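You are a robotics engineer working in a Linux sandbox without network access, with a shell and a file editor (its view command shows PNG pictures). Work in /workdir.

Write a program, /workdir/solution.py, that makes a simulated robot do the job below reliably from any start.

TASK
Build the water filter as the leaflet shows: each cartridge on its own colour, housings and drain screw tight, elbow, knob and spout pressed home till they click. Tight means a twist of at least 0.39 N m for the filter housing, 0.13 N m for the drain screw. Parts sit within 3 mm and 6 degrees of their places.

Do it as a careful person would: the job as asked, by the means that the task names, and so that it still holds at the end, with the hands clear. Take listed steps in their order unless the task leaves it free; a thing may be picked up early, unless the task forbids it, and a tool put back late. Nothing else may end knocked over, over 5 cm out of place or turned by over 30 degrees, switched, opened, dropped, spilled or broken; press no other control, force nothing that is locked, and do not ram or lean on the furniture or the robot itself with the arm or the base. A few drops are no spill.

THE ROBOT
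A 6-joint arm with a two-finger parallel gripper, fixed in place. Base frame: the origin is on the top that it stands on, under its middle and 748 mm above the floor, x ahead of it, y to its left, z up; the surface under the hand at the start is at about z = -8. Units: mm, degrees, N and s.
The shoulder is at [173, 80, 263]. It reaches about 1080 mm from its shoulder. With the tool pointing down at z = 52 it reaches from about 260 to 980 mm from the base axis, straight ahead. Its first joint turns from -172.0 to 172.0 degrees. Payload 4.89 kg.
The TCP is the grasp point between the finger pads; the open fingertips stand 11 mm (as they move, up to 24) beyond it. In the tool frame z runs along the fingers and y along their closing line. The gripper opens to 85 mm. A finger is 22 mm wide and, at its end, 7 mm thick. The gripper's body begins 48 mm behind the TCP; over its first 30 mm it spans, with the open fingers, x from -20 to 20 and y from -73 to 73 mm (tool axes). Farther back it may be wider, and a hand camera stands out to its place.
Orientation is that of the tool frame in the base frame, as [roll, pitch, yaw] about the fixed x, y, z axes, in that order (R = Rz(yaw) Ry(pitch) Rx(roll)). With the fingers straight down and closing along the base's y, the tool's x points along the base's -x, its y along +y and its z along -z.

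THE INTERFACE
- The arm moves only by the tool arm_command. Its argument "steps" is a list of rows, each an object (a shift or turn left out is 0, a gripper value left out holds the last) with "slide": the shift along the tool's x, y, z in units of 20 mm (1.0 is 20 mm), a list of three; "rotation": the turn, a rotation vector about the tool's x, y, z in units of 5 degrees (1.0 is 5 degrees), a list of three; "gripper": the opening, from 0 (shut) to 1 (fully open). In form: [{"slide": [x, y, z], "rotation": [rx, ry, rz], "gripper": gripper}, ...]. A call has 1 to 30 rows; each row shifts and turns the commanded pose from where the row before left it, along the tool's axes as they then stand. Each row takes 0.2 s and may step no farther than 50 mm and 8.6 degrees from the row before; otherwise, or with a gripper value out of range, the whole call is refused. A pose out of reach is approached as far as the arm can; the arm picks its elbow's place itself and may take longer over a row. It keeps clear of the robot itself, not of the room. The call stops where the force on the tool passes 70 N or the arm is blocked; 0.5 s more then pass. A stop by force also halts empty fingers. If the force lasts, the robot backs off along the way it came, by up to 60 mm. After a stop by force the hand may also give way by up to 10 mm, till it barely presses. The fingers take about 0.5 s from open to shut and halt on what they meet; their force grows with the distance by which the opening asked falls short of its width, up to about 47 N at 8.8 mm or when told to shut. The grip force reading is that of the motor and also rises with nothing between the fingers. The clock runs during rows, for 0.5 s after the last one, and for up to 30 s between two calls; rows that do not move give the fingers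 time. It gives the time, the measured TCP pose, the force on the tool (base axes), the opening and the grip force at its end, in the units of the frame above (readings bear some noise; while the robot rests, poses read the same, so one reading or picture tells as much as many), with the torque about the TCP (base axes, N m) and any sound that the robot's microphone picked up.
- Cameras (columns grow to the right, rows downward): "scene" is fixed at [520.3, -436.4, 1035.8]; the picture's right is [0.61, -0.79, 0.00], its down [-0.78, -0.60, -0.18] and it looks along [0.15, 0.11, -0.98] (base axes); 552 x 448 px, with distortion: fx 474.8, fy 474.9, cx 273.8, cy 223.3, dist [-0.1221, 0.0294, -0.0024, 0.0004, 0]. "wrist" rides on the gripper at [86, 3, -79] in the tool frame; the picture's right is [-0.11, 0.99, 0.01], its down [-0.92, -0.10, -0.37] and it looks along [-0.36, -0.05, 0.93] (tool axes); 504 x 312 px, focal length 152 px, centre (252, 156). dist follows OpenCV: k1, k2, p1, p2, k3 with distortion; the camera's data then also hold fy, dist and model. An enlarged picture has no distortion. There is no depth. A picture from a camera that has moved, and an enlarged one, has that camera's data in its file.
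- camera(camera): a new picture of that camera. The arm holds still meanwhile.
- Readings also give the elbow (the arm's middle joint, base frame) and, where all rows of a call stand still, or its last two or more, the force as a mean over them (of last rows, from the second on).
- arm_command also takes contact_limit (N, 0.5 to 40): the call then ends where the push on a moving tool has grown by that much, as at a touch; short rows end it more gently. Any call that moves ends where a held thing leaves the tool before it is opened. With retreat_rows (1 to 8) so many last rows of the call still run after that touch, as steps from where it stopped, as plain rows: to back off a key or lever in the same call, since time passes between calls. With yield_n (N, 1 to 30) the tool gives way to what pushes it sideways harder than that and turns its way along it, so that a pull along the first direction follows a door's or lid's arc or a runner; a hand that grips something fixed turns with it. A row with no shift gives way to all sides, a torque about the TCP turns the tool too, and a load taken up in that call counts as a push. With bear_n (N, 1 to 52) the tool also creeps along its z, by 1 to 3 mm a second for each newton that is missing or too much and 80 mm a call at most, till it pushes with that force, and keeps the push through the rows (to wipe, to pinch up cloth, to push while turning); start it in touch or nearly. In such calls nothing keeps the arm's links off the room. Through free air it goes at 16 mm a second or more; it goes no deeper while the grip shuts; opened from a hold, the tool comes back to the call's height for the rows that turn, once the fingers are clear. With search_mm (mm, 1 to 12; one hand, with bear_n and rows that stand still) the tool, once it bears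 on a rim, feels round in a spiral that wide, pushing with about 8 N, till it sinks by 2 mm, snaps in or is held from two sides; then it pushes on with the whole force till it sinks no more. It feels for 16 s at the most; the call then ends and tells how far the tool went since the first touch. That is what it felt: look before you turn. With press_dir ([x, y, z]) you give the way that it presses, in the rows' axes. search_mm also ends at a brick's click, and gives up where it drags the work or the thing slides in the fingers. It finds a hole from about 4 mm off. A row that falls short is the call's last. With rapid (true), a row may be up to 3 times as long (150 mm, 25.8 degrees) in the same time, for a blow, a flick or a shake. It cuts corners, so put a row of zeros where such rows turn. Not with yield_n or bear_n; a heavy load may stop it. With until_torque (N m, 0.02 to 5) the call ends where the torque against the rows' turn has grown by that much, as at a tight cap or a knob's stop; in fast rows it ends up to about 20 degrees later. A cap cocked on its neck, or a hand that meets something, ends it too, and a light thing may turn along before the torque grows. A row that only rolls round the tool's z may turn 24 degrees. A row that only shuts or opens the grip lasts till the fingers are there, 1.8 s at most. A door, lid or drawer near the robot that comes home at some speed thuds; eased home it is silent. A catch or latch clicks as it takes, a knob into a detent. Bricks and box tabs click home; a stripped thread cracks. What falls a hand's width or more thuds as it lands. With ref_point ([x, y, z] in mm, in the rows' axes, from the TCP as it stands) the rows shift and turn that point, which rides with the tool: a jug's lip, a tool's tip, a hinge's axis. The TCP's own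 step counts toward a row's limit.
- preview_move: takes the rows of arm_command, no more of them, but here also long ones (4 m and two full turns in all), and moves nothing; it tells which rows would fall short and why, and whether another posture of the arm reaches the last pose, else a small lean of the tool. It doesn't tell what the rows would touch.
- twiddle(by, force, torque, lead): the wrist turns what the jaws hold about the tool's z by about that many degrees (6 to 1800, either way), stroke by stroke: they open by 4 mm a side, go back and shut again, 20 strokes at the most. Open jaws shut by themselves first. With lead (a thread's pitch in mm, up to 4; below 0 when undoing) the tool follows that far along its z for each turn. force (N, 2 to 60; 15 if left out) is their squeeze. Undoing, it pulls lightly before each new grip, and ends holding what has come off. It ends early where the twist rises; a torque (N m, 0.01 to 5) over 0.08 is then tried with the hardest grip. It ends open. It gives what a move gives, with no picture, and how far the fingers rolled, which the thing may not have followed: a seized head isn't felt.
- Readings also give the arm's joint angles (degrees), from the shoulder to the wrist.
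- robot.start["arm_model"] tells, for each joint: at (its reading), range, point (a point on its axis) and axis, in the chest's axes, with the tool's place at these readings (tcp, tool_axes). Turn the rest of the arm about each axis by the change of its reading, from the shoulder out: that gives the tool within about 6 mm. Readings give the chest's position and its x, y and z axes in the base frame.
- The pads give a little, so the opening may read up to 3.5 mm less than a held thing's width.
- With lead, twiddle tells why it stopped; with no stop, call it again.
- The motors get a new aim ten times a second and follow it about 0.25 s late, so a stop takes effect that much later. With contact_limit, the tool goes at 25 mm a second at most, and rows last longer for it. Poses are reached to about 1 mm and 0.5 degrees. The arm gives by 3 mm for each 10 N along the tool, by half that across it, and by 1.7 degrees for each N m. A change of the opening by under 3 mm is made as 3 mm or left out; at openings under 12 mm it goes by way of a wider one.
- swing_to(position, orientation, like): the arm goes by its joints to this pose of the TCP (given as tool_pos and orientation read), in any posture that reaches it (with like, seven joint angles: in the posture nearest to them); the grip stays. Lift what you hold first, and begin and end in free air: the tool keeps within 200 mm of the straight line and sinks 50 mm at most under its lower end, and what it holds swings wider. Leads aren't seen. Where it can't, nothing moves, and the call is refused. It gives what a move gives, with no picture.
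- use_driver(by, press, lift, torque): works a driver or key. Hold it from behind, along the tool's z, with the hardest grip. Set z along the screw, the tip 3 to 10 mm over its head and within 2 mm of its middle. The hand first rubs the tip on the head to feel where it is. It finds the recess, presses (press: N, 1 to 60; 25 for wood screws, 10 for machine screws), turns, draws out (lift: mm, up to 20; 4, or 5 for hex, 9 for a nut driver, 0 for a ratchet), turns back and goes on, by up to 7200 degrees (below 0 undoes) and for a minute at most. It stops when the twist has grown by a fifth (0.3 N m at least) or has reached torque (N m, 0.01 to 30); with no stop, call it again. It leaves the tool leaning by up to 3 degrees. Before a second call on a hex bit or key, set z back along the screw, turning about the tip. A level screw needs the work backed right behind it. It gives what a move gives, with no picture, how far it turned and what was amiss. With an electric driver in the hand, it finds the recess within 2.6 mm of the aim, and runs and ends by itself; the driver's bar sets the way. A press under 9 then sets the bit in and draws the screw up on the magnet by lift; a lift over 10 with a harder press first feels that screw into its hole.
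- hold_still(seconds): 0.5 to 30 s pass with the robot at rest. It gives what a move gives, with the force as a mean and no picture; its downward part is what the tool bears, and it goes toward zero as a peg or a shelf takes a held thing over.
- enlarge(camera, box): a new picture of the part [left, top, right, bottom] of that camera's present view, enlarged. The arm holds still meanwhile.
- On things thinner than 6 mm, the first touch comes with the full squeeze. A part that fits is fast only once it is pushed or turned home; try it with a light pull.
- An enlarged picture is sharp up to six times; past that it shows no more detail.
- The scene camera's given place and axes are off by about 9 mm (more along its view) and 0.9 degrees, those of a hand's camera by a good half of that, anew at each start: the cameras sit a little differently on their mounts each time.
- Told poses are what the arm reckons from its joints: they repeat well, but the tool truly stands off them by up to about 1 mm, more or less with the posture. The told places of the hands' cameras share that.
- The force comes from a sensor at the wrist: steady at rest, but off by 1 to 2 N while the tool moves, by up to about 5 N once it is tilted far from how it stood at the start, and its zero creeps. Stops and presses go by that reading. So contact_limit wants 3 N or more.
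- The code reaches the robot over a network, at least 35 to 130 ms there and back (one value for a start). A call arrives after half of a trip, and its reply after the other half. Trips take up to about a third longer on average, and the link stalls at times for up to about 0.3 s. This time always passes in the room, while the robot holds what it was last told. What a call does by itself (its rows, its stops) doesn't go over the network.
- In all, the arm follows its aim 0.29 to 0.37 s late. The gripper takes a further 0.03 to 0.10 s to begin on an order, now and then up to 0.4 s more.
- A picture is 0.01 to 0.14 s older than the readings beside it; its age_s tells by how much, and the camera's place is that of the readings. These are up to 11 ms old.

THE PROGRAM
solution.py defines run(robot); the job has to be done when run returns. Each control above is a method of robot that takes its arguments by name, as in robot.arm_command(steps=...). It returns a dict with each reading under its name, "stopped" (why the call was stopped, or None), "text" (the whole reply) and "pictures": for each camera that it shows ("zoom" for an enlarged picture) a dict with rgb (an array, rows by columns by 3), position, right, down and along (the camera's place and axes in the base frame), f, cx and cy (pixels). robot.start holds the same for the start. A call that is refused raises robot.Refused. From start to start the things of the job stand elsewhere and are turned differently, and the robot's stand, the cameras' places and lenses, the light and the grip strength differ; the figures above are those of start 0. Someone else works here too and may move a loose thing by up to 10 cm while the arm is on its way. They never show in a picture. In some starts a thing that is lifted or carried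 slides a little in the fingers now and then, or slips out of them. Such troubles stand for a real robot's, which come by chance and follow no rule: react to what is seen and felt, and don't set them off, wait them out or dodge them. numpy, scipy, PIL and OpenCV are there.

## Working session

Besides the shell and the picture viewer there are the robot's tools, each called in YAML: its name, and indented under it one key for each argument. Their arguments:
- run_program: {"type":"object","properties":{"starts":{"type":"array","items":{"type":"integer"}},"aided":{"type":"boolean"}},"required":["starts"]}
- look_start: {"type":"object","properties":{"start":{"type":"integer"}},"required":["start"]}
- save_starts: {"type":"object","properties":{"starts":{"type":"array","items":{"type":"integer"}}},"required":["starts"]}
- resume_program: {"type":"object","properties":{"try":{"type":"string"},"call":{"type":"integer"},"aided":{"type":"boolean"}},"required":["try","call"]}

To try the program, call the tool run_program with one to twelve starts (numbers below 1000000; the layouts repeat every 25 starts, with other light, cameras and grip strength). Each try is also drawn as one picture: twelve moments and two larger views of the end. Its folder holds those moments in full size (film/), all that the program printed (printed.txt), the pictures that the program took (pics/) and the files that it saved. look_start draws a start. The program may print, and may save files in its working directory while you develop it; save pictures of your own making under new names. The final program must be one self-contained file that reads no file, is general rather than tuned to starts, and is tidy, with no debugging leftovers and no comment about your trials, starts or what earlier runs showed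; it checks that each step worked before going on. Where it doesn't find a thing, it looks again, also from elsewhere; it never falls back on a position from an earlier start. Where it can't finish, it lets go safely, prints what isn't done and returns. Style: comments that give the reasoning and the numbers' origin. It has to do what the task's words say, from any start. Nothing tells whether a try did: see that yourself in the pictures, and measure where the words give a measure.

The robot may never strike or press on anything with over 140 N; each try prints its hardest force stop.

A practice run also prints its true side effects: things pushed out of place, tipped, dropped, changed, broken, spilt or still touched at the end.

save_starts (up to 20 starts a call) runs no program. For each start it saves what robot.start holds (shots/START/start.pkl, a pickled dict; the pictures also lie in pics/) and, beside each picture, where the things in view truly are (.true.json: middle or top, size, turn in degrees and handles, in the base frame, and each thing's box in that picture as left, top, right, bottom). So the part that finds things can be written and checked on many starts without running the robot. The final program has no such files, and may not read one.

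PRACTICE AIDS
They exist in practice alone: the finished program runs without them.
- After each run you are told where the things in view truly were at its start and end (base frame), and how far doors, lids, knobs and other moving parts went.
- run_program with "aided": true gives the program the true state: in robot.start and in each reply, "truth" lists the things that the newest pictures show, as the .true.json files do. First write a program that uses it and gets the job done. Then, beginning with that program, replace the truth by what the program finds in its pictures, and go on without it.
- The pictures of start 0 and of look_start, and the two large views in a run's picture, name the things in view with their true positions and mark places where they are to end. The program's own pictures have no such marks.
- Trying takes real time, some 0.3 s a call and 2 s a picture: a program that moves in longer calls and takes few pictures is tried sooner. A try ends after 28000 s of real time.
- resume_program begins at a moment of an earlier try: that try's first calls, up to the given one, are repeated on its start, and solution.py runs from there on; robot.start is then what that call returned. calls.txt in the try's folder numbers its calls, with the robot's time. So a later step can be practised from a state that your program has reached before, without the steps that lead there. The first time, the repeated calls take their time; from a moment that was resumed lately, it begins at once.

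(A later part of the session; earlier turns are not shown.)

```bash
cd /workdir && cat src/e_search.py src/f_bench.py
```

```text
# How freely a fit may shift and turn a thing along and about x, y and z:
FLAT = (9, 9, 0.01, 0.01, 0.01, 5)  # a large one, flat on the table
RESTING = (9, 9, 0.3, 0.3, 0.3, 20)  # a part on a top of known height
SEATED = (0.8, 0.8, 6, 2, 2, 20)  # a part in its seat
SLIPPED = (3, 0.4, 4, 1, 10, 2)  # a part between the pads, in the tool's axes
LOOSE = (9, 9, 5, 6, 6, 20)


def colour_at(shots, points, solids=()):
    """The median colour of those of the points that the pictures show."""
    colours = np.concatenate([
        shot.colours(shot.project(points[shot.shows(points) & ~hidden(points, shot.eye, solids)])) for shot in shots])
    return np.median(colours, axis=0) if len(colours) else np.full(3, np.nan)


def has_tone(colour, tone):
    """Whether a colour, as a share of white, can be of that tone; the bounds are wide on purpose."""
    red, green, blue = colour
    return {None: True, 'dark': max(colour) < 0.38, 'red': green < 0.68 * red,
            'yellow': blue < 0.8 * green and green < 1.05 * red,
            'light': min(colour) > 0.38 and max(colour) < 1.4 * min(colour)}[tone]


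class Part:
    """One part of the kit, and where it was last seen."""

    def __init__(self, kind, scale, pose=None):
        self.kind, self.scale, self.pose = kind, scale, pose
        self.shape = Shape(kind.rods, scale)
        self.jutting = self.shape.skin[(self.shape.skin[:, 0] > 12 * scale) & (kind.period == 360)]
        self.failed_grasps = []
        self.skews = [0]  # by how much the shutting jaws may turn it
        self.at, self.facing = None, 0.0  # its place on the base, and its heading there
        # Whether it is in that place, won't lift out of it, and has clicked or is tight.
        self.seated = self.stuck = self.fast = False
        self.proud = np.inf  # how far it stands above where it is when home

    @property
    def middle(self):
        return self.pose @ self.shape.middle

    def solids(self, pose=None):
        return [rod.placed(pose or self.pose) for rod in self.shape.rods]

    def twins(self, pose):
        """The poses in which it looks as in this one, as far as they matter to where it is gripped."""
        if self.kind in (RING, KNOB):
            return [pose @ Pose(R=turn(UP * spin)) for spin in range(0, 360, self.kind.period or 15)]
        return [pose] + [pose @ tipped(2 * self.shape.middle[2], 180)] * self.kind.two_ended

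    def rests(self):
        return [Pose(rest.p * self.scale, rest.R) for rest in self.kind.rests]

    def colour(self, pose, shots, solids):
        skin = np.concatenate([rod.skin(3.0) for rod in self.shape.rods if not rod.clear])
        return colour_at(shots, pose @ skin, list(solids) + [rod.placed(pose) for rod in self.shape.rods])

    def has_room(self, pose, solids):
        """Whether it is about clear of the solids at that pose. Only an upright part can have its foot in a hole."""
        sunk = np.any([solid.distance(pose @ self.shape.skin) < -2 for solid in solids], axis=0).mean()
        return sunk < 0.07 + 0.18 * (pose.z[2] > 0.9)

    def guesses(self, rest, places, shots, solids):
        """The likeliest poses in which it rests in that way on one of the places."""
        kind, shape = self.kind, self.shape
        # The part turns about its core, so that the colour there holds for every heading.
        height, radius = np.multiply(kind.core, self.scale)
        core = rest @ (height * UP)
        rest = rest.shifted(core * (-1, -1, 0))
        if kind.tone:
            inner, outer = (standing_out(shots, kind.tone, places, core[2] * UP + size * spokes(count), solids)
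                            for size, count in ((radius, 5), (radius + 26, 9)))
            # It is sought where the tone is strongest, and where it is most of an island.
            seeds = {tuple(places[seed] // 16): places[seed] for merit in (inner, np.maximum(inner - outer, 0))
                     for seed in best_apart(merit, places, 24, 8 + int(len(places) / 100 / shape.reach))}
            patches = [places[np.linalg.norm(places - seed, axis=1) < 16] for seed in seeds.values()]
        else:
            cells = np.unique(places[:, :2] // 80, axis=0, return_inverse=True)[1].ravel()
            patches = [places[cells == cell] for cell in range(cells.max() + 1)]
        # Headings are tried so closely that no end of the part is off by more than 4 mm.
        sweep = np.linalg.norm((rest @ shape.skin)[:, :2], axis=1).max()
        round_from_above = abs(rest.z[2]) > 0.9 and kind.period < 360
        yaws = [0] if round_from_above else np.arange(0, 360, np.degrees(8 / sweep))
        merits, guesses = [], []
        for patch in patches:
            middle = patch.mean(axis=0)
            poses = [Pose(middle, turn(UP * yaw)) @ rest for yaw in yaws]
            near = in_the_way(solids, shots, middle, 2 * shape.reach + 20)
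            if kind.tone and len(poses) > 30:
                # A long part's other end has the same tone, which rules most headings out.
                ends = np.array([pose @ shape.rods[0].circle(0.4, 0.9 * shape.rods[0].radii[0], 15)[0]
                                 for pose in poses])
                contrast = standing_out(shots, kind.tone, ends.reshape(-1, 3), np.zeros((1, 3)), near)
                poses = [poses[k] for k in np.argsort(-contrast.reshape(len(poses), -1).mean(axis=1))[:24]]
            scores = np.array([line_scores(shape, pose, patch - middle, shots, near) for pose in poses])
            for place in best_apart(scores.max(axis=0), patch, 32, 2):
                guesses.append(poses[scores[:, place].argmax()].shifted(patch[place] - middle))
                merits.append(scores[:, place].max() * self.has_room(guesses[-1], near))
        middles = np.reshape([pose @ shape.middle for pose in guesses], (-1, 3))
        return [guesses[best] for best in best_apart(merits, middles, 10, 10)]

    def prop_up(self, pose, eye, shots):
        """The best fit among the raised and tilted poses that look much like this one to the eye."""
        shape, middle = self.shape, pose @ self.shape.middle
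        sight = (eye - middle) / (eye - middle)[2]
        step = 48 / np.ceil(shape.reach / 12)
        # An end that rises along the sight line moves aside too, which turns the part.
        poses = [pose.turned(turn(tilt + UP * (yaw + cross(tilt, pose.z) * cross(pose.z, sight))), middle)
                 for tilt in ground_grid((0, 0), 48, 0, step) for yaw in (-0.7 * step, 0, 0.7 * step)]
        shifts = np.concatenate([ground_grid(rise * sight, 10.5, rise) for rise in range(-15, 46, 5)])
        return seek(shape, poses, shifts, shots, LOOSE)

    def search(self, rest, places, shots, solids, white, propped):
        """(merit, pose) for where it may be on one of the places, at rest in that way or propped up."""
        if propped:
            # In a single view a part that is propped up looks much as it does lying flat.
            finds = [self.prop_up(pose, shot.eye, shots)
                     for shot in shots for pose in self.guesses(rest, places, [shot], ())[:3]]
        else:
            finds = [fit(self.shape, pose, shots, RESTING, 4.0, solids)
                     for pose in self.guesses(rest, places, shots, solids)]
        for pose, share in finds:
            if has_tone(self.colour(pose, shots, solids) / white, self.kind.tone):
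                # A single view doesn't tell how high a thing is, so it is easier to deceive.
                yield share * min(0.7 * sum(shot.shows(pose @ self.shape.middle) for shot in shots), 1), pose


def best_apart(scores, points, gap, count):
    """The numbers of the best-scoring points that lie at least that far apart."""
    scores = np.array(scores, float)
    for _ in range(count):
        if scores.any():
            best = scores.argmax()
            scores[np.linalg.norm(points - points[best], axis=1) < gap] = 0
            yield best


def in_the_way(solids, shots, centre, radius):
    """Those of the solids that may hide some of a ball in one of the pictures."""
    lines = np.concatenate([np.linspace(centre, shot.eye, 30) for shot in shots])
    return [solid for solid in solids if solid.distance(lines).min() < radius + 12]


def find_table_end(shots, frame):
    """A frame on the table's end, x outward, where the wood meets the bluish edging; None if that doesn't show."""
    x, y = np.meshgrid(np.arange(200, 800, 2.0), np.arange(-400, 400, 8.0))
    best = (0.4, None)
    for yaw in np.arange(-12, 12.1, 0.5):
        turned, total, count = frame.turned(turn(UP * yaw)), 0.0, 20
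        points = turned @ np.dstack([x, y, 0 * x])
        for shot in shots:
            blue = np.log(shot.colours(shot.project(points)) + 8) @ (-1, 0, 1)
            seen = shot.shows(points)
            seen = seen[:, 3:] & seen[:, :-3]
            total = total + np.sum(seen * np.clip(2 * (blue[:, 3:] - blue[:, :-3]), -1, 1), axis=0)
            count = count + seen.sum(axis=0)
        if np.max(total / count) > best[0]:
            best = np.max(total / count), turned.shifted((x[0, np.argmax(total / count)] + 3) * turned.x)
    return best[1]


def find_boards(shots, table, white):
    """The leaflets as boxes that take in the stand behind them.

    Any long straight edge may be a board's foot; it is one where, all round the rim, the paper is
    nearly white and lighter than what lies beyond.
    """
    corners = np.array([(x * BOARD_WIDTH / 2, 0, z * BOARD_HEIGHT) for x, z in ((-1, 0), (1, 0), (1, 1), (-1, 1))])
    sides = list(zip(corners, np.roll(corners, -1, axis=0)))
    rim = np.concatenate([np.linspace(a, b, 14)[1:-1] for a, b in sides])
    inward = np.repeat([4 * cross(unit(b - a), EY) for a, b in sides], 12, axis=0)
    light = [cv2.dilate(np.log(TONES['light'](*cv2.split(shot.rgb / white)) + 0.05), np.ones((3, 3), np.uint8))
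             for shot in shots]

    def merits(pose, size, shifts, first=None):
        total, count = 0.0, 30
        for shot, image in zip(shots, light):
            inner, outer = (pose @ (size * rim + side * inward)[:first] + shifts[:, None] for side in (1, -1))
            seen = shot.shows(inner) & shot.shows(outer)
            paper, beyond = sample(image, shot.project(inner)), sample(image, shot.project(outer))
            votes = np.where(paper > np.log(0.68), np.clip((paper - beyond) / 0.3, -0.5, 1), -0.5)
            total, count = total + (seen * votes).sum(axis=1), count + seen.sum(axis=1)
        return total / count

    feet = []
    for shot, image in zip(shots, light):
        lines = cv2.createLineSegmentDetector(scale=0.5).detect((200 + 75 * image).clip(0, 255).astype(np.uint8))[0]
        for rays in shot.rays(np.reshape([] if lines is None else lines, (-1, 2, 2))):
            a, b = shot.eye + rays * (table + 2 - shot.eye[2]) / rays[:, 2:]
            if rays[:, 2].max() < -0.4 and 80 < dist(a, b) < 1.5 * BOARD_WIDTH:
                along = unit(b - a) * np.sign(cross(b - a, a - shot.eye)[2])
                pose = Pose((a + b) / 2, turn(UP * heading(along)) @ turn(-EX * BOARD_LEAN))
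                feet.append((merits(pose, dist(a, b) / BOARD_WIDTH, np.zeros((1, 3)), 12)[0], pose))
    guesses, boards = [], []
    for _, pose in sorted(feet, key=lambda foot: -foot[0])[:16]:
        shifts = np.outer(np.arange(-200, 201, 5), pose.x)
        for size in np.arange(0.9, 1.35, 0.02):
            scores = merits(pose, size, shifts)
            guesses.append((scores.max(), pose.shifted(shifts[scores.argmax()]), size))
    for merit, pose, size in sorted(guesses, key=lambda guess: -guess[0]):
        board = Box(size * corners[0], size * corners[2] + 100 * EY, pose)
        if merit > 0.26 and all(dist(board.middle, other.middle) > BOARD_WIDTH for other in boards):
            boards.append(board)
            board.merit = merit  # DEV
    return boards


# --------------------------------------------------------------------------------------------------
# The bench: what is known to stand where.
# --------------------------------------------------------------------------------------------------

# Tall parts come first, so that what they hide is allowed for when the others are sought.
KIT = [(TUBE, 3), (SPOUT, 1), (RING, 3)] + [(kind, 1) for kind in CARTRIDGES[::-1]] + [
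    (HOUSING, 3), (KNOB, 1), (SCREW, 1), (ELBOW, 1)]
BENCH_RADIUS = 620.0  # how far round the base they are sought
PLAIN = 0.44  # a part plainly shows where this share of its outline does; a lookalike gives up to 0.42


class Bench:
    def __init__(self):
        self.base = self.centre = self.rack = self.ridge = self.white = None
        self.scale, self.table = 1.0, 0.0
        self.boards, self.walls, self.discs, self.parts = [], [], [], []
        self.held = self.hold = None  # the part in the jaws, and its pose in the tool frame

    def set_up(self, base, scale, shots):
        self.base, self.centre, self.scale, self.table = base, base.p, scale, base.p[2]
        # The flat tops of the ports tell what white looks like in this light.
        self.white = colour_at(shots, np.array([self.on_base(port + 7.5 * level(angle), PORT_TOP)
                                                for port in PORTS for angle in (0, 120, 240)]))
        self.boards = find_boards(shots, self.table, self.white)
        self.place_walls(shots)

    def disc_colours(self, shots):
        """The kind of cartridge for each boss: the order in which the discs best show their tones."""
        discs = [np.array([self.on_base(at + 13.4 * level(angle), DISC_TOP) for angle in range(0, 360, 15)])
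                 for at in BOSSES]
        logs = [np.log(colour_at(shots, disc, self.solids()) + 8) for disc in discs]
        return max(itertools.permutations(CARTRIDGES),
                   key=lambda kinds: sum(TONES[kind.tone](*log) for kind, log in zip(kinds, logs)))

    def on_base(self, at, height):
        return self.base @ (self.scale * (at + height * UP))

    def seat(self, part, height):
        """The part's pose in its place on the base, with its foot at that height."""
        return Pose(self.on_base(part.at, height), self.base.R @ turn(UP * part.facing))

    def assembly(self):
        """The shape of the base with all that is on it."""
        return Shape([rod.placed(Pose(), self.scale) for rod in BASE_RODS]
                     + [rod.placed(self.base.inverse()) for part in self.parts if part.seated for rod in part.solids()])

    def move_base(self, pose):
        for part in self.parts:
            if part.seated:
                part.pose = pose @ self.base.inverse() @ part.pose
        self.base = pose

    def tops(self):
        """The flat things that a part can rest on, beside the table."""
        plate = self.base and PLATE.placed(self.base, self.scale)
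        return [top for top in (plate, self.rack, self.ridge) if top]

    def solids(self, without=None):
        """All that can hide a part."""
        return (self.boards + self.tops()
                + [rod.placed(self.base, self.scale) for rod in BASE_RODS + BOSS_CORES if self.base]
                + [solid for part in self.parts if part is not without and part.pose for solid in part.solids()])

    def obstacles(self, without=None):
        """All that the arm can hit: also the table, the walls, and the robot's own stand and foot."""
        return self.solids(without) + self.walls + [
            Box((-2000, -2000, -2000), (2000, 2000, self.table)), Box((-160, -160, -20), (160, 160, 0)),
            Rod((60, 0, 0), (60, 0, 350), 90)]

    def place_walls(self, shots):
        """The bench is in a corner: one wall is behind the leaflets, the other beyond its right end."""
        if self.boards:
            board = min(self.boards, key=lambda board: dist(board.middle, self.centre))
            frame = Pose(self.centre, turn(UP * heading(board.pose.x)))
            end = find_table_end(shots, frame)
            # In pictures of the room they stand at least 90 mm behind the leaflet and 30 beyond the edging.
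            self.walls = [Box((-2000, 50, -2000), (2000, 500, 2000),
                              Pose(board.pose @ (board.half * (0, -1, 1)), (end or frame).R))]
            self.walls += [Box((28, -2000, -2000), (500, 2000, 2000), end)] if end else []

    def floor_at(self, point):
        """The height of the table or the flat top under the point; the ridge is too narrow to count."""
        under = np.r_[point[:2], self.table + 1]
        return max([self.table] + [top.middle[2] + top.half[2] for top in self.tops()
                                   if top is not self.ridge and top.distance(under) < 0])

    def places(self, centre, radius):
        """Points on the table, or on what stands flat on it, where a part may be."""
        places = ground_grid(centre, radius, self.table)
        for board in self.boards:
            local = board.pose.local(places)
            places = places[(local[:, 1] < -board.half[1]) | (np.abs(local[:, 0]) > board.half[0])]
        for wall in self.walls:
            places = places[wall.distance(places) > 0]
        for top in self.tops():
            places[top.distance(places + UP) < 0, 2] = top.middle[2] + top.half[2]
        return places

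    def spare_poses(self, part):
        """The part's usual rests on a roomy spot within easy reach. Other work lies farther from the base."""
        spots = ground_grid(self.centre, 290, self.table, 15)
        room = np.min([solid.distance(spots + 5 * UP) for solid in self.solids(part)], axis=0)
        # The base gets more room than the rest, because it grows tall.
        room = np.minimum(room, self.tops()[0].distance(spots) - 40)
        spot = spots[np.argmax(np.minimum(room, 100) - 0.3 * np.abs(np.linalg.norm(spots, axis=1) - 600))]
        return [rest.shifted(spot - (rest @ part.shape.middle) * (1, 1, 0)) for rest in part.rests()[:2]]

    def ways_to_rest(self, part, places):
        """(rest, places) for how and where the part may be, first as it comes and then after a fall."""
        kind, scale = part.kind, self.scale
        on_table = np.c_[places[:, :2], np.full(len(places), self.table)]
        if kind is RING:
            yield Pose(), on_table + scale * RIDGE_TOP * UP
        elif kind is TUBE:
            yield Pose(), on_table + scale * RACK_TUBES[0, 2] * UP
        elif kind is SPOUT and self.rack:
            # Its hole is at one end of the rack, and it leans toward its hook there.
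            ends = np.abs(self.rack.pose.local(on_table))[:, :2] - scale * RACK_SPOUT[:2]
            yield tipped(0, 4), on_table[np.hypot(*ends.T) < 14] + scale * RACK_SPOUT[2] * UP
        for rest in part.rests():
            yield rest, places

    def can_be(self, part, pose, solids):
        return part.has_room(pose, solids) and all(
            dist(pose @ part.shape.middle, other.middle) > 20 for other in self.parts
            if other is not part and other.pose and not other.seated)

    def candidates(self, part, shots, places, thorough=False):
        """(merit, pose) for where the part may be: where it plainly shows as that is found, then the rest."""
        solids, finds = self.solids(part), []

        def best_finds(least):
            while finds and max(merit for merit, _ in finds) > least:
                merit, pose = max(finds, key=lambda find: find[0])
                finds[:] = [find for find in finds if dist(find[1] @ part.shape.middle, pose @ part.shape.middle) > 20]
                note('  candidate', part.kind.name, '%.2f' % merit, pose @ part.shape.middle, pose.z[2])  # DEV
                yield merit, pose

        for propped, (rest, spots) in itertools.product((False, True)[:1 + thorough], self.ways_to_rest(part, places)):
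            if len(spots):
                finds += [find for find in part.search(rest, spots, shots, solids, self.white, propped)
                          if self.can_be(part, find[1], solids)]
                yield from best_finds(PLAIN if part.kind.tone else 0.8 * PLAIN)
        yield from best_finds(0.22)

    def take_stock(self, shots):
        """Find the kit's parts round the base. Gives those that didn't show plainly."""
        doubtful = []
        for kind, count in KIT:
            finds = self.candidates(Part(kind, self.scale), shots, self.places(self.base.p, BENCH_RADIUS))
            finds = list(itertools.islice(finds, count))
            if kind is TUBE:
                finds = [(1, pose) for pose in self.find_rack([pose for _, pose in finds], shots)] or finds
            for merit, pose in finds + [(0, None)] * (count - len(finds)):
                self.parts.append(Part(kind, self.scale, pose))
                doubtful += self.parts[-1:] * int(merit < PLAIN)
            if kind is RING and len(finds) > 1:
                self.ridge = self.ridge_under([pose.p for _, pose in finds])
        return doubtful

    def find_rack(self, tubes, shots):
        """Place the rack by any two of its row of tubes, which is on its far side. Gives the row."""
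        shape = Shape([TUBE.rods[0].placed(Pose(at)) for at in RACK_TUBES], self.scale)
        slots, finds = RACK_TUBES * self.scale, []
        for (a, b), (first, second) in itertools.product(itertools.permutations(tubes, 2),
                                                         itertools.combinations(slots, 2)):
            if abs(dist(a.p, b.p) - dist(first, second)) < 6 and cross(a.p - self.base.p, b.p - a.p)[2] > 0:
                axes = turn(UP * heading(b.p - a.p))
                finds.append(fit(shape, Pose(a.p - axes @ first, axes), shots, FLAT))
        pose, share = max(finds, key=lambda find: find[1], default=(None, 0))
        self.rack_merit = sorted({round(find[1], 2) for find in finds})[::-1]  # DEV
        if share < 0.25:
            return []
        self.rack = RACK.placed(pose, self.scale)
        return [Pose(pose @ slot) for slot in slots]

    def ridge_under(self, feet):
        """The ridge is some 20 mm wide and runs through the row of rings."""
        a, b = max(itertools.combinations(feet, 2), key=lambda pair: dist(*pair))
        half = dist(a, b) / 2 + 40
        frame = Pose(np.r_[(a + b)[:2] / 2, self.table], turn(UP * heading(b - a)))
        return Box((-half, -13, 0), (half, 13, RIDGE_TOP * self.scale - 1), frame)
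```

```bash
cd /workdir && cat src/g_plan.py
```

```text
# --------------------------------------------------------------------------------------------------
# Planning: how to hold a part, where to look from, and how to get there without touching anything.
# --------------------------------------------------------------------------------------------------

ROOM = 12.0  # more room than this round the hand is no better
STRADDLE = 16.0  # the jaws come down this much wider than what they are to grip
RELEASE = 10.0  # and open by this much to let go
LIFT = 20.0  # a straight lift that frees a part from any hole that it stands in
CLUTTER = 110.0  # a loose thing that has been moved unseen may stand this high over the table
DETOUR = 20.0  # the cost of setting a part down to grip it anew; an easy move costs about 10

Move = collections.namedtuple('Move', 'cost grasp goal')
cost_of = operator.attrgetter('cost')


def slant(tool):
    """The cost of leaning the hand: an upright one grips deepest and sees best."""
    return (angle_between(tool.z, -UP) / 25) ** 2


class Obstacles:
    def __init__(self, solids):
        self.solids = solids
        self.middles = np.reshape([solid.middle for solid in solids], (-1, 3))
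        self.reaches = np.reshape([solid.reach for solid in solids], (-1, 1))

    def gaps(self, spheres):
        """How near the spheres come to each of the solids that are close by."""
        near = cdist(self.middles, spheres[:, :3]) < self.reaches + spheres[:, 3] + 2 * ROOM
        return [(solid.distance(spheres[row, :3]) - spheres[row, 3]).min()
                for solid, row in zip(self.solids, near) if row.any()]


class Grasp:
    """A pose of the tool on a part, and the part's width there."""

    def __init__(self, tool, part_pose, width, cost):
        self.tool, self.width, self.cost = tool, width, cost
        self.hold = tool.inverse() @ part_pose
        self.opening = min(width + STRADDLE, FULL_OPENING)


class Planner:
    def __init__(self, arm, camera, bench):
        self.arm, self.kinematics, self.lens, self.bench = arm, arm.kinematics, camera.lens, bench

    def body(self, opening, load=()):
        """The hand, and the points of what it holds, as spheres in the tool frame."""
        hand = hand_spheres(opening, self.lens)
        # Only the fingertips are meant to come close to things; the rest is also less well measured.
        return np.concatenate([hand + np.outer(hand[:, 2] < -20, (0, 0, 0, 3)),
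                               np.c_[np.reshape(load, (-1, 3)), np.ones(len(load))]])

    def gaps(self, pose, q, body, obstacles):
        """The gaps round hand and arm."""
        body = carried(pose, body)
        arm, links = self.kinematics.bulk(q)
        return np.array(obstacles.gaps(np.concatenate([body, arm + (0, 0, 0, 10)]))
                        + [(link.distance(body[:, :3]) - body[:, 3]).min() for link in links])

    def strain(self, pose, body, obstacles):
        """A cost for being near things and near the joints' limits; infinite where it can't be."""
        q = self.kinematics.joints(pose)
        if q is None:
            return np.inf
        gaps = self.gaps(pose, q, body, obstacles)
        if gaps.min() < 0.5:
            return np.inf
        spare = np.minimum(q - self.kinematics.low, self.kinematics.high - q)
        return (np.sum(np.maximum(ROOM / gaps - 1, 0)) + np.sum(np.maximum(20 - spare, 0) ** 2) / 30
                + abs(q[5]) / 120)

    def height(self, pose, body):
        return (body[:, :3] @ pose.R[2] - body[:, 3]).min() + pose.p[2] - self.bench.table

    def lifted(self, pose, by):
        """The pose that much higher, and drawn in as far as the arm's reach then asks."""
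        for inward in np.r_[0, np.geomspace(3, 300, 30)]:
            higher = pose.shifted(by * UP - inward * level(heading(pose.p)))
            if self.kinematics.joints(higher) is not None:
                return higher
        return pose

    def rise(self, pose, body, height, back=0.0, spacing=15.0):
        """Poses that lead back along the fingers and then up, till all of the body is that high."""
        way = [pose.shifted(-by * pose.z) for by in np.arange(0, back + 1, spacing)]
        climb = height - self.height(way[-1], body)
        count = int(np.ceil(climb / spacing - 0.1))
        return way + [self.lifted(way[-1], climb * (k + 1) / count) for k in range(count)]

    def way_out(self, pose, opening, obstacles, height):
        """The cost and the poses of the better way for the open hand to go from the pose, or to come."""
        body, best = self.body(opening), (np.inf, None)
        for back in (0.0, 45.0):
            worst, way = 0.0, self.rise(pose, body, height, back)
            for at in way:
                worst = max(worst, back / 45 + self.strain(at, body, obstacles))
                if worst >= best[0]:
                    break
            if worst < best[0] or not back:
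                best = worst, way
        return best

    def route(self, start, goal, body, obstacles):
        """Poses that lead up, across by the joints, and down to the goal, and whether each is tight."""
        best = (-np.inf, None)
        for height in ([0] if dist(start.p[:2], goal.p[:2]) < 100 else []) + [CLUTTER + 30, 190, 250, 330]:
            up, down = self.rise(start, body, height, spacing=30), self.rise(goal, body, height, spacing=30)[::-1]
            first, last = (self.kinematics.joints(pose) for pose in (up[-1], down[0]))
            first = self.arm.q if first is None else first
            if last is None:
                continue
            over = [self.kinematics.chain(q)[1] for q in np.linspace(first, last, 21)]
            rows = sum(max(dist(a.p, b.p) / 36, a.angle_to(b) / 6.3) for a, b in zip(over, over[1:]))
            over = [self.kinematics.chain(q)[1] for q in np.linspace(first, last, int(rows) + 2)[1:-1]]
            over = [self.lifted(pose, max(height - self.height(pose, body), 0)) for pose in over]
            # The arm lags and cuts corners on its way across, so it needs more room there.
            way = [(pose, self.least_gap(pose, body, obstacles) - need)
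                   for leg, need in ((up[1:] + up[1:][-1:], 1), (over, 18), (down[:1] + down, 1)) for pose in leg]
            least = min(spare for _, spare in way)
            if least > best[0]:
                best = least, [(pose, spare < 0) for pose, spare in way + way[-1:]]
            if least >= 0:
                break
        if best[0] < -17:
            raise Trouble('no free way there')
        return best[1]

    def least_gap(self, pose, body, obstacles):
        q = self.kinematics.joints(pose)
        return -99.0 if q is None else self.gaps(pose, q, body, obstacles).min()

    def viewpoint(self, points, body, part, earlier, distance):
        """A pose that shows the points, which may be the part's, from another side than the earlier eyes."""
        target, options = points.mean(axis=0), []
        points = points[::len(points) // 40 + 1]
        # These sight lines (in the tool frame) pass the open fingers and lie well inside the picture.
        sights = unit([(-0.3, 0, 1), (0.1, 0, 1), (-0.2, 0.55, 1), (-0.2, -0.55, 1)])
        for azimuth, tilt, sight, far in itertools.product(range(0, 360, 30), range(-45, 46, 15), sights, (1, 1.4)):
            axes = tool_axes(heading(self.arm.pose.y) + azimuth, tilt)
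            eye = target - far * distance * axes @ sight
            pose = Pose(eye - axes @ self.lens.p, axes)
            q = self.kinematics.joints(pose)
            if q is not None:
                alike = sum(max(45 - angle_between(eye - target, other - target), 0) for other in earlier)
                flat = max(angle_between(eye - target, UP) - 30, 0)
                options.append((np.abs(q - self.arm.q).max() / 10 + alike / 2 + flat / 3 + 5 * far, eye, pose))
        solids, obstacles = self.bench.solids(part), Obstacles(self.bench.obstacles(self.bench.held))
        best = (np.inf, None)
        for cost, eye, pose in sorted(options, key=lambda option: option[0]):
            if cost < best[0] and self.height(pose, body) > CLUTTER:
                cost += 30 * hidden(points, eye, solids).mean()
                if cost < best[0] and self.least_gap(pose, body, obstacles) > 20:
                    best = cost, pose
        if best[1] is None:
            raise Trouble('no place to look from')
        return best[1]

    def grasps(self, part, pose, grips):
        """Every way to grip the part at that pose with the jaws level."""
        for (rank, (x, z, width, closing)), twin, skew in itertools.product(enumerate(grips), part.twins(pose), part.skews):
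            width, point = width * part.scale, twin @ (part.scale * np.array([x, 0, z]))
            twin, floor = twin.turned(turn(UP * skew), point), self.bench.floor_at(point)
            first = heading(twin.R.T @ cross(UP, twin.z))
            lines = [level(first + angle) for angle in range(0, 360, 15)] if closing is None else [closing, -closing]
            for line, tilt in itertools.product(lines @ twin.R.T, range(-60, 61, 10)):
                if abs(line[2]) < (0.2 if closing is None else 0.39):
                    axes = tool_axes(heading(line) + 90, tilt)
                    tip = point + GRIP_DEPTH * part.scale * axes[:, 2]
                    # The lower corner of a tilted pad has to stay off what the part lies on.
                    tip[2] = max(tip[2], floor + 1.1 + PAD_WIDTH / 2 * abs(axes[2, 0]))
                    tool = Pose(tip - tip_length(width) * axes[:, 2], axes)
                    failures = sum(tool.angle_to(other) < 25 for other in part.failed_grasps)
                    yield Grasp(tool, twin, width, 2 * rank + slant(tool) + 6 * failures + abs(skew))

    def picks(self, part, pose, grasps, others):
        """Those of the grasps that the hand can get to among the other solids, the best first."""
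        around, including = Obstacles(others), Obstacles(others + part.solids(pose))
        queue = [(grasp.cost, number, 0, grasp) for number, grasp in enumerate(grasps)
                 if self.kinematics.joints(grasp.tool.shifted(LIFT * UP)) is not None]
        # Each further check can only add to a grasp's cost, so it is made only for the best so far.
        heapq.heapify(queue)
        while queue and queue[0][0] < np.inf:
            _, number, checks, grasp = heapq.heappop(queue)
            if checks == 0:
                grasp.cost += self.strain(grasp.tool, self.body(grasp.width), around) / 2
            elif checks == 1:
                grasp.cost += self.way_out(grasp.tool, grasp.opening, including, self.hover(part, pose))[0]
            else:
                yield grasp
                continue
            heapq.heappush(queue, (grasp.cost, number, checks + 1, grasp))

    def hover(self, part, pose):
        """The height from which the hand comes down on a part."""
        return max(CLUTTER, (pose @ part.shape.skin)[:, 2].max() + 20 - self.bench.table)

    def put_cost(self, part, grasp, pose, drop, around):
        """The cost of setting the part down at the pose, from that far above, and leaving it."""
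        tool, opening = pose @ grasp.hold.inverse(), grasp.width + RELEASE
        cost = self.strain(tool.shifted(drop * UP), self.body(opening), around)
        jutting = np.c_[pose @ part.jutting, np.zeros(len(part.jutting))]
        if cost == np.inf or pose.z[2] > 0.9 and min(around.gaps(jutting), default=ROOM) < 6:
            return np.inf
        including = Obstacles(around.solids + part.solids(pose))
        return cost + self.way_out(tool, opening, including, self.hover(part, pose))[0]

    def moves(self, part, pose, goal, drop, any_heading=False):
        """Ways to bring the part from the pose to the goal, the best first."""
        period = 0 if any_heading else part.kind.period
        pivot = goal.p if abs(goal.z[2]) > 0.5 else goal @ part.shape.middle
        grasps = []
        for grasp in self.grasps(part, pose, part.kind.grips):
            # A round part that is laid down is rolled so that the hand comes from above.
            rolls = part.kind.period < 360 and abs(goal.z[2]) < 0.5
            grasp.goal = goal @ Pose(R=turn(-UP * heading(grasp.hold.R[2]) * rolls))
            tool = grasp.goal @ grasp.hold.inverse()
            if tool.z[2] < -0.45 and abs(tool.y[2]) < 0.5:
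                grasp.cost += slant(tool)
                grasps.append(grasp)
        around, known, best = Obstacles(self.bench.obstacles(part)), {}, {}
        for grasp in self.picks(part, pose, grasps, around.solids):
            if best and grasp.cost > min(map(cost_of, best.values())) + 12 * any_heading:
                break
            facing = heading((grasp.goal @ grasp.hold.inverse()).y)
            for spin in np.arange(0, 360, period) if period else np.arange(0, 360, 15) - facing:
                put = grasp.goal.turned(turn(UP * spin), pivot)
                tool = put @ grasp.hold.inverse()
                key = (*np.round(np.r_[tool.p / 2, 20 * tool.x]), len(part.jutting) and round(heading(put.y)))
                if key not in known:
                    known[key] = self.put_cost(part, grasp, put, drop, around)
                cost, sector = grasp.cost + known[key], round(heading(put.x + put.z) / 30) % 12
                if cost < best.get(sector, [np.inf])[0]:
                    best[sector] = Move(cost, grasp, put)
        return sorted(best.values(), key=cost_of)

    def moves_aside(self, part):
        return sorted((move for goal in self.bench.spare_poses(part)
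                       for move in self.moves(part, part.pose, goal, LIFT, any_heading=True)), key=cost_of)

    def move_to_seat(self, part, pose):
        """The best move into the seat. A part that has to face a certain way may get there by stages."""
        seat, drop = self.bench.seat(part, part.kind.rest), part.scale * (part.kind.entry - part.kind.rest) + LIFT
        moves = self.moves(part, pose, seat, drop) + [Move(np.inf, None, None)]
        if part.kind.period == 360 and moves[0].cost > 1.5 * DETOUR:
            wrong = pose.angle_to(seat) if dist(pose.p, seat.p) < 9 else 360
            moves += [Move(cost + DETOUR * (1 + put.angle_to(seat) / 180), grasp, put)
                      for cost, grasp, put in self.moves(part, pose, seat, drop, any_heading=True)
                      if put.angle_to(seat) < wrong - 25]
        return min(moves, key=cost_of)

    def next_move(self, part):
        """The move into the seat, or else one to a spot where the part can be gripped better."""
        best = self.move_to_seat(part, part.pose)
        bearable = (3 + (part.kind.period == 360)) * DETOUR
        for move in self.moves_aside(part) if best.cost > bearable else ():
            if move.cost + bearable < best.cost:
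                onward = self.move_to_seat(part, move.goal).cost
                best = min(best, move._replace(cost=move.cost + DETOUR + onward), key=cost_of)
        if best.cost > 8 * DETOUR and len(part.skews) == 1:
            part.skews = [0, -15, 15, -30, 30]
            return self.next_move(part)
        if best.cost == np.inf:
            raise Trouble('no way to grip it')
        return best

    def pick_cost(self, part, more=()):
        """The cost of just getting hold of the part, perhaps with more solids in the way."""
        grasps = self.grasps(part, part.pose, part.kind.grips) if part.pose else ()
        picks = self.picks(part, part.pose or Pose(), grasps, self.bench.obstacles(part) + list(more))
        return next(map(cost_of, picks), np.inf)

    def hemmed_in(self, part):
        """Whether the part will be much harder to get at once the housings stand on the base."""
        housings = [rod.placed(Pose(self.bench.on_base(at, HOUSING.home)), part.scale)
                    for at in BOSSES for rod in HOUSING.rods]
        return (min(rod.distance(part.middle) for rod in housings) < 150
                and self.pick_cost(part, housings) > self.pick_cost(part) + 2 * DETOUR)

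    def way_to_unload(self, part, grasp):
        """The spare pose in which the part, held as it is, is best set down."""
        around, options = Obstacles(self.bench.obstacles(part)), [Move(np.inf, grasp, None)]
        rolls = range(0, 360, part.kind.period or 30)
        for rest, spin, roll in itertools.product(self.bench.spare_poses(part), range(0, 360, 45), rolls):
            goal = rest.turned(turn(UP * spin), rest @ part.shape.middle) @ Pose(R=turn(UP * roll))
            cost = slant(goal @ grasp.hold.inverse())
            if cost < 8:
                options.append(Move(cost + self.put_cost(part, grasp, goal.shifted(2 * UP), LIFT, around), grasp, goal))
        return min(options, key=cost_of).goal

    def rolls(self, point, opening, obstacles):
        """The widest run of poses, 5 degrees apart, in which the upright hand has room at the point."""
        body, runs = self.body(opening), [[]]
        upright = Pose(point, tool_axes(heading(point) + 180))
        q = self.kinematics.joints(upright)
        for roll in range(-165, 166, 5) if q is not None else ():
            pose = upright @ Pose(R=turn(UP * (roll - q[5])))
            if self.least_gap(pose, body, obstacles) > 0.5:
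                runs[-1].append(pose)
            else:
                runs.append([])
        if not any(runs):
            raise Trouble('no room for the hand there')
        return max(runs, key=len)
```

```bash
cd /workdir && cat src/h_scout.py
```

```text
# --------------------------------------------------------------------------------------------------
# Looking round: the robot moves its camera to find the base and the parts.
# --------------------------------------------------------------------------------------------------

# Views of the whole bench as heading from the base's, distance and tilt: two of the near half and
# two of the far one. They are taken from above the leaflets, which stand 290 mm high.
OVERVIEWS = [(28, 450, 0), (9, 740, -15), (-16, 770, -20), (-22, 450, 0)]
OVERVIEW_HEIGHT = 420.0
SURE = 0.4  # in a close view, a part is there if this share of its outline is


class Scout:
    def __init__(self, robot):
        self.arm = Arm(robot)
        self.camera, self.bench = Camera(self.arm), Bench()
        self.planner = Planner(self.arm, self.camera, self.bench)

    def body(self):
        part = self.bench.held
        return self.planner.body(self.arm.opening, self.bench.hold @ part.shape.skin if part else ())

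    def keep_track(self):
        """Update where the held part is. Jaws that have shut have lost it."""
        bench = self.bench
        if bench.held:
            bench.held.pose = self.arm.pose @ bench.hold
            if self.arm.opening < 2:
                bench.held = None
                raise Trouble('it has slipped out of the jaws')
            if 'left the tool' in str(self.arm.stopped):
                raise Trouble('it is slipping')

    def travel(self, goal):
        arm, bench = self.arm, self.bench
        arm.unloaded()
        way = self.planner.route(arm.pose, goal, self.body(), Obstacles(bench.obstacles(bench.held)))
        # A tight stretch is taken slowly, ready to stop at a touch.
        for tight, stretch in itertools.groupby(way, key=lambda step: step[1]):
            arm.follow([pose for pose, _ in stretch], **({'contact_limit': 12} if tight else {}))
            note('  tight', arm.pose.p) if tight else 0  # DEV
            self.keep_track()
            if arm.stopped:
                raise Blocked(arm.stopped)

    def overview(self, bearing, radius, tilt):
        self.travel(Pose(radius * level(bearing) + OVERVIEW_HEIGHT * UP, tool_axes(bearing + 180, tilt)))
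        return self.camera.panorama()

    def overviews(self):
        return [self.overview(heading(self.bench.base.p) + aside, radius, tilt) for aside, radius, tilt in OVERVIEWS]

    def survey(self):
        """Find the base, learn the camera's error on it, and take stock of the parts."""
        bench, camera = self.bench, self.camera
        for bearing in (-15, 25, -55, 65):
            shots = [self.overview(bearing, 520, 0)]
            base, scale, share = find_base(shots)
            if share > 0.45:
                break
        else:
            raise Trouble('the filter base is nowhere to be seen')
        bench.base = base
        shots += self.overviews()
        base, scale, camera.correction = calibrate(base, scale, shots, camera.correction, (18, 6, 2))
        bench.set_up(base, scale, shots)
        close = self.round_base()
        base, bench.scale, camera.correction = calibrate(base, scale, shots + close, camera.correction, (9, 2, 1))
        bench.boards = [board.placed(base @ bench.base.inverse()) for board in bench.boards]
        bench.base, bench.table = base, base.p[2]
        bench.discs = bench.disc_colours(close)
        for part in bench.take_stock(shots):
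            if not (part.pose and self.inspect(part)):
                self.search(part, shots, bench.places(bench.centre, BENCH_RADIUS))

    def round_base(self):
        """Close views of the base. The camera's offset shows only where the hand turns between them."""
        bench, planner = self.bench, self.planner
        points = bench.base @ Shape(BASE_RODS, bench.scale).skin
        body, obstacles = self.body(), Obstacles(bench.obstacles())
        shots = []
        for aside, tilt in ((110, 35), (180, 20), (180, -30), (260, -20)):
            axes = tool_axes(heading(bench.base.p) + aside, tilt)
            pose = Pose(points.mean(axis=0) - axes @ (self.camera.lens.p + 280 * unit((-0.1, 0, 1))), axes)
            # The parts aren't found yet; the tallest of them stands 160 mm high.
            pose = planner.rise(pose, body, 185)[-1]
            if planner.least_gap(pose, body, obstacles) > 20:
                self.travel(pose)
                shots.append(self.camera.look(points, 15, 0.6))
        return shots

    def views(self, part, points, distance, pixel_size, count=2):
        """Pictures of the points from several sides."""
        shots = []
        for _ in range(count):
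            self.travel(self.planner.viewpoint(points, self.body(), part, [shot.eye for shot in shots], distance))
            shots.append(self.camera.look(points, 15, pixel_size))
        return shots

    def glance(self, part, spread=RESTING, least=SURE):
        """Refine the part's pose from where the hand is. False if it isn't there, None if it can't be seen."""
        shot = self.camera.look(part.pose @ part.shape.skin)
        in_view = shot.outline(part.shape, part.pose, 3, self.bench.solids(part))[0]
        if len(in_view) < 0.35 * len(part.shape.outline(part.pose, shot.eye, 3)[0]):
            note('  hidden', part.kind.name)  # DEV
            return None
        return self.match(part, [shot], spread, least)

    def inspect(self, part):
        """The same, but more freely and from two sides."""
        return self.match(part, self.views(part, part.pose @ part.shape.skin, 230, 0.45), LOOSE, SURE)

    def match(self, part, shots, spread, least):
        solids = self.bench.solids(part)
        pose, share = fit(part.shape, part.pose, shots, spread, 5.0, solids)
        # A long part that has shifted along its axis still has its flanks in place, so look round too.
        other, rival = seek(part.shape, [part.pose], ground_grid((0, 0), 15, 0, 1.2), shots, spread, solids)
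        if rival > share + (0.05 if dist(other.p, pose.p) > 5 else 0.15):
            note('  rival %.2f %.2f' % (share, rival), other.p - pose.p)  # DEV
            pose, share = other, rival
        note('  match', part.kind.name, len(shots), '%.2f' % share, pose @ part.shape.middle - part.middle, '%.1f' % angle_between(pose.z, part.pose.z), _true(part, pose))  # DEV
        if share > least:
            part.pose = pose
        return bool(share > least)

    def search(self, part, shots, places):
        """Take a close look at where these pictures suggest that the part is. False if it isn't there."""
        part.pose = None
        for _, part.pose in itertools.islice(self.bench.candidates(part, shots, places, thorough=True), 4):
            if self.inspect(part):
                return True
        part.pose = None
        return False

    def find(self, part):
        """Find a part that may not be where it was: there, then round there, then all over the bench."""
        bench = self.bench
        if part.pose:
            places = bench.places(part.middle, 170)
            if self.inspect(part) or self.search(part, self.views(part, places, 330, 1.1, 3), places):
                return
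        if not self.search(part, self.overviews(), bench.places(bench.centre, BENCH_RADIUS)):
            raise Trouble('it is nowhere to be seen')

    def sight_base(self):
        """Measure the base anew from where the hand is. False if it had to be sought from elsewhere."""
        bench = self.bench
        shape = bench.assembly()
        solids = [solid for part in bench.parts if part.pose and not part.seated for solid in part.solids()]
        shot = self.camera.look(bench.base @ shape.skin, 15, 0.9)
        pose, share = fit(shape, bench.base, [shot], FLAT, 5.0, solids)
        note('  base %.2f' % share, pose.p - bench.base.p, '%.2f' % pose.angle_to(bench.base), pose.p)  # DEV
        if share > 0.33:
            bench.move_base(pose)
            return True
        for radius, sweep in ((130, 30), (200, 180)):
            places = ground_grid(bench.base.p, radius + 100, bench.table + 50, 40)
            shots = self.views(None, places, 2 * radius + 120, 1.1)
            poses = [bench.base.turned(turn(UP * yaw)) for yaw in np.arange(-sweep, sweep, 2.5)]
            pose, share = seek(shape, poses, ground_grid((0, 0), radius, 0), shots, FLAT)
            note('  base sought %.2f' % share, pose.p - bench.base.p, '%.2f' % pose.angle_to(bench.base), pose.p)  # DEV
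            if share > 0.33:
                bench.move_base(pose)
                return False
        raise Trouble('the base is nowhere to be seen')

    def sight_seat(self, part):
        """The same, and most closely where the part is to go."""
        bench = self.bench
        if not self.sight_base():
            return False
        seat = bench.seat(part, 0)
        guide = Shape(PORT_RODS if part.kind.entry == PORT_TOP else BOSS_RODS, bench.scale)
        shot = self.camera.look(seat @ guide.skin, 8, 0.3)
        solids = [solid for solid in bench.solids() if solid.distance(seat @ guide.skin).max() > 2]
        pose, share = fit(guide, seat, [shot], (0.7, 0.7, 0.01, 0.01, 0.01, 0.01), 2.0, solids)
        note('  guide %.2f' % share, pose.p - seat.p)  # DEV
        if share > 0.3:
            bench.move_base(bench.base.shifted(pose.p - seat.p))
        return True

    def sight_hold(self):
        """See whether the held part has slid in the jaws, and allow for it."""
        arm, bench = self.arm, self.bench
        part, pose, shape = bench.held, arm.pose @ bench.hold, bench.held.shape
        pads = arm.pose @ Pose((tip_length(arm.opening) - GRIP_DEPTH) * UP)
        shot = self.camera.look(pose @ shape.skin, 15)
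        stayed = fit(shape, pose, [shot], np.full(6, 0.3), 1.5, frame=pads)[1]
        slid, share = fit(shape, pose, [shot], SLIPPED, 5.0, frame=pads)
        if stayed < SURE:
            shot = self.camera.look(pose @ shape.skin, 20 + shape.reach, 0.6)
            poses = [pose.turned(turn(angle * pads.y), pads.p) for angle in np.arange(-45, 45, 120 / shape.reach)]
            shifts = ground_grid((0, 0), 18, 0, 1.5)[:, [0, 2, 1]] @ pads.R.T
            slid, share = max((slid, share), seek(shape, poses, shifts, [shot], SLIPPED, frame=pads),
                              key=lambda found: found[1])
        # One view tells little along its sight lines, so only a shift across them counts.
        before, after = pose @ shape.skin, slid @ shape.skin
        aside = np.linalg.norm(np.cross(after - before, unit(before - shot.eye)), axis=1).max()
        note('  in hand %.2f %.2f aside %.1f' % (stayed, share, aside), arm.pose.R.T @ (slid @ shape.middle - pose @ shape.middle), turn_vector(arm.pose.R.T @ slid.R @ pose.R.T @ arm.pose.R), _true(part, pose), _true(part, slid))  # DEV
        if aside > 1.2 and share > max(stayed + 0.05, 0.3):
            bench.hold = arm.pose.inverse() @ slid
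        self.keep_track()
```

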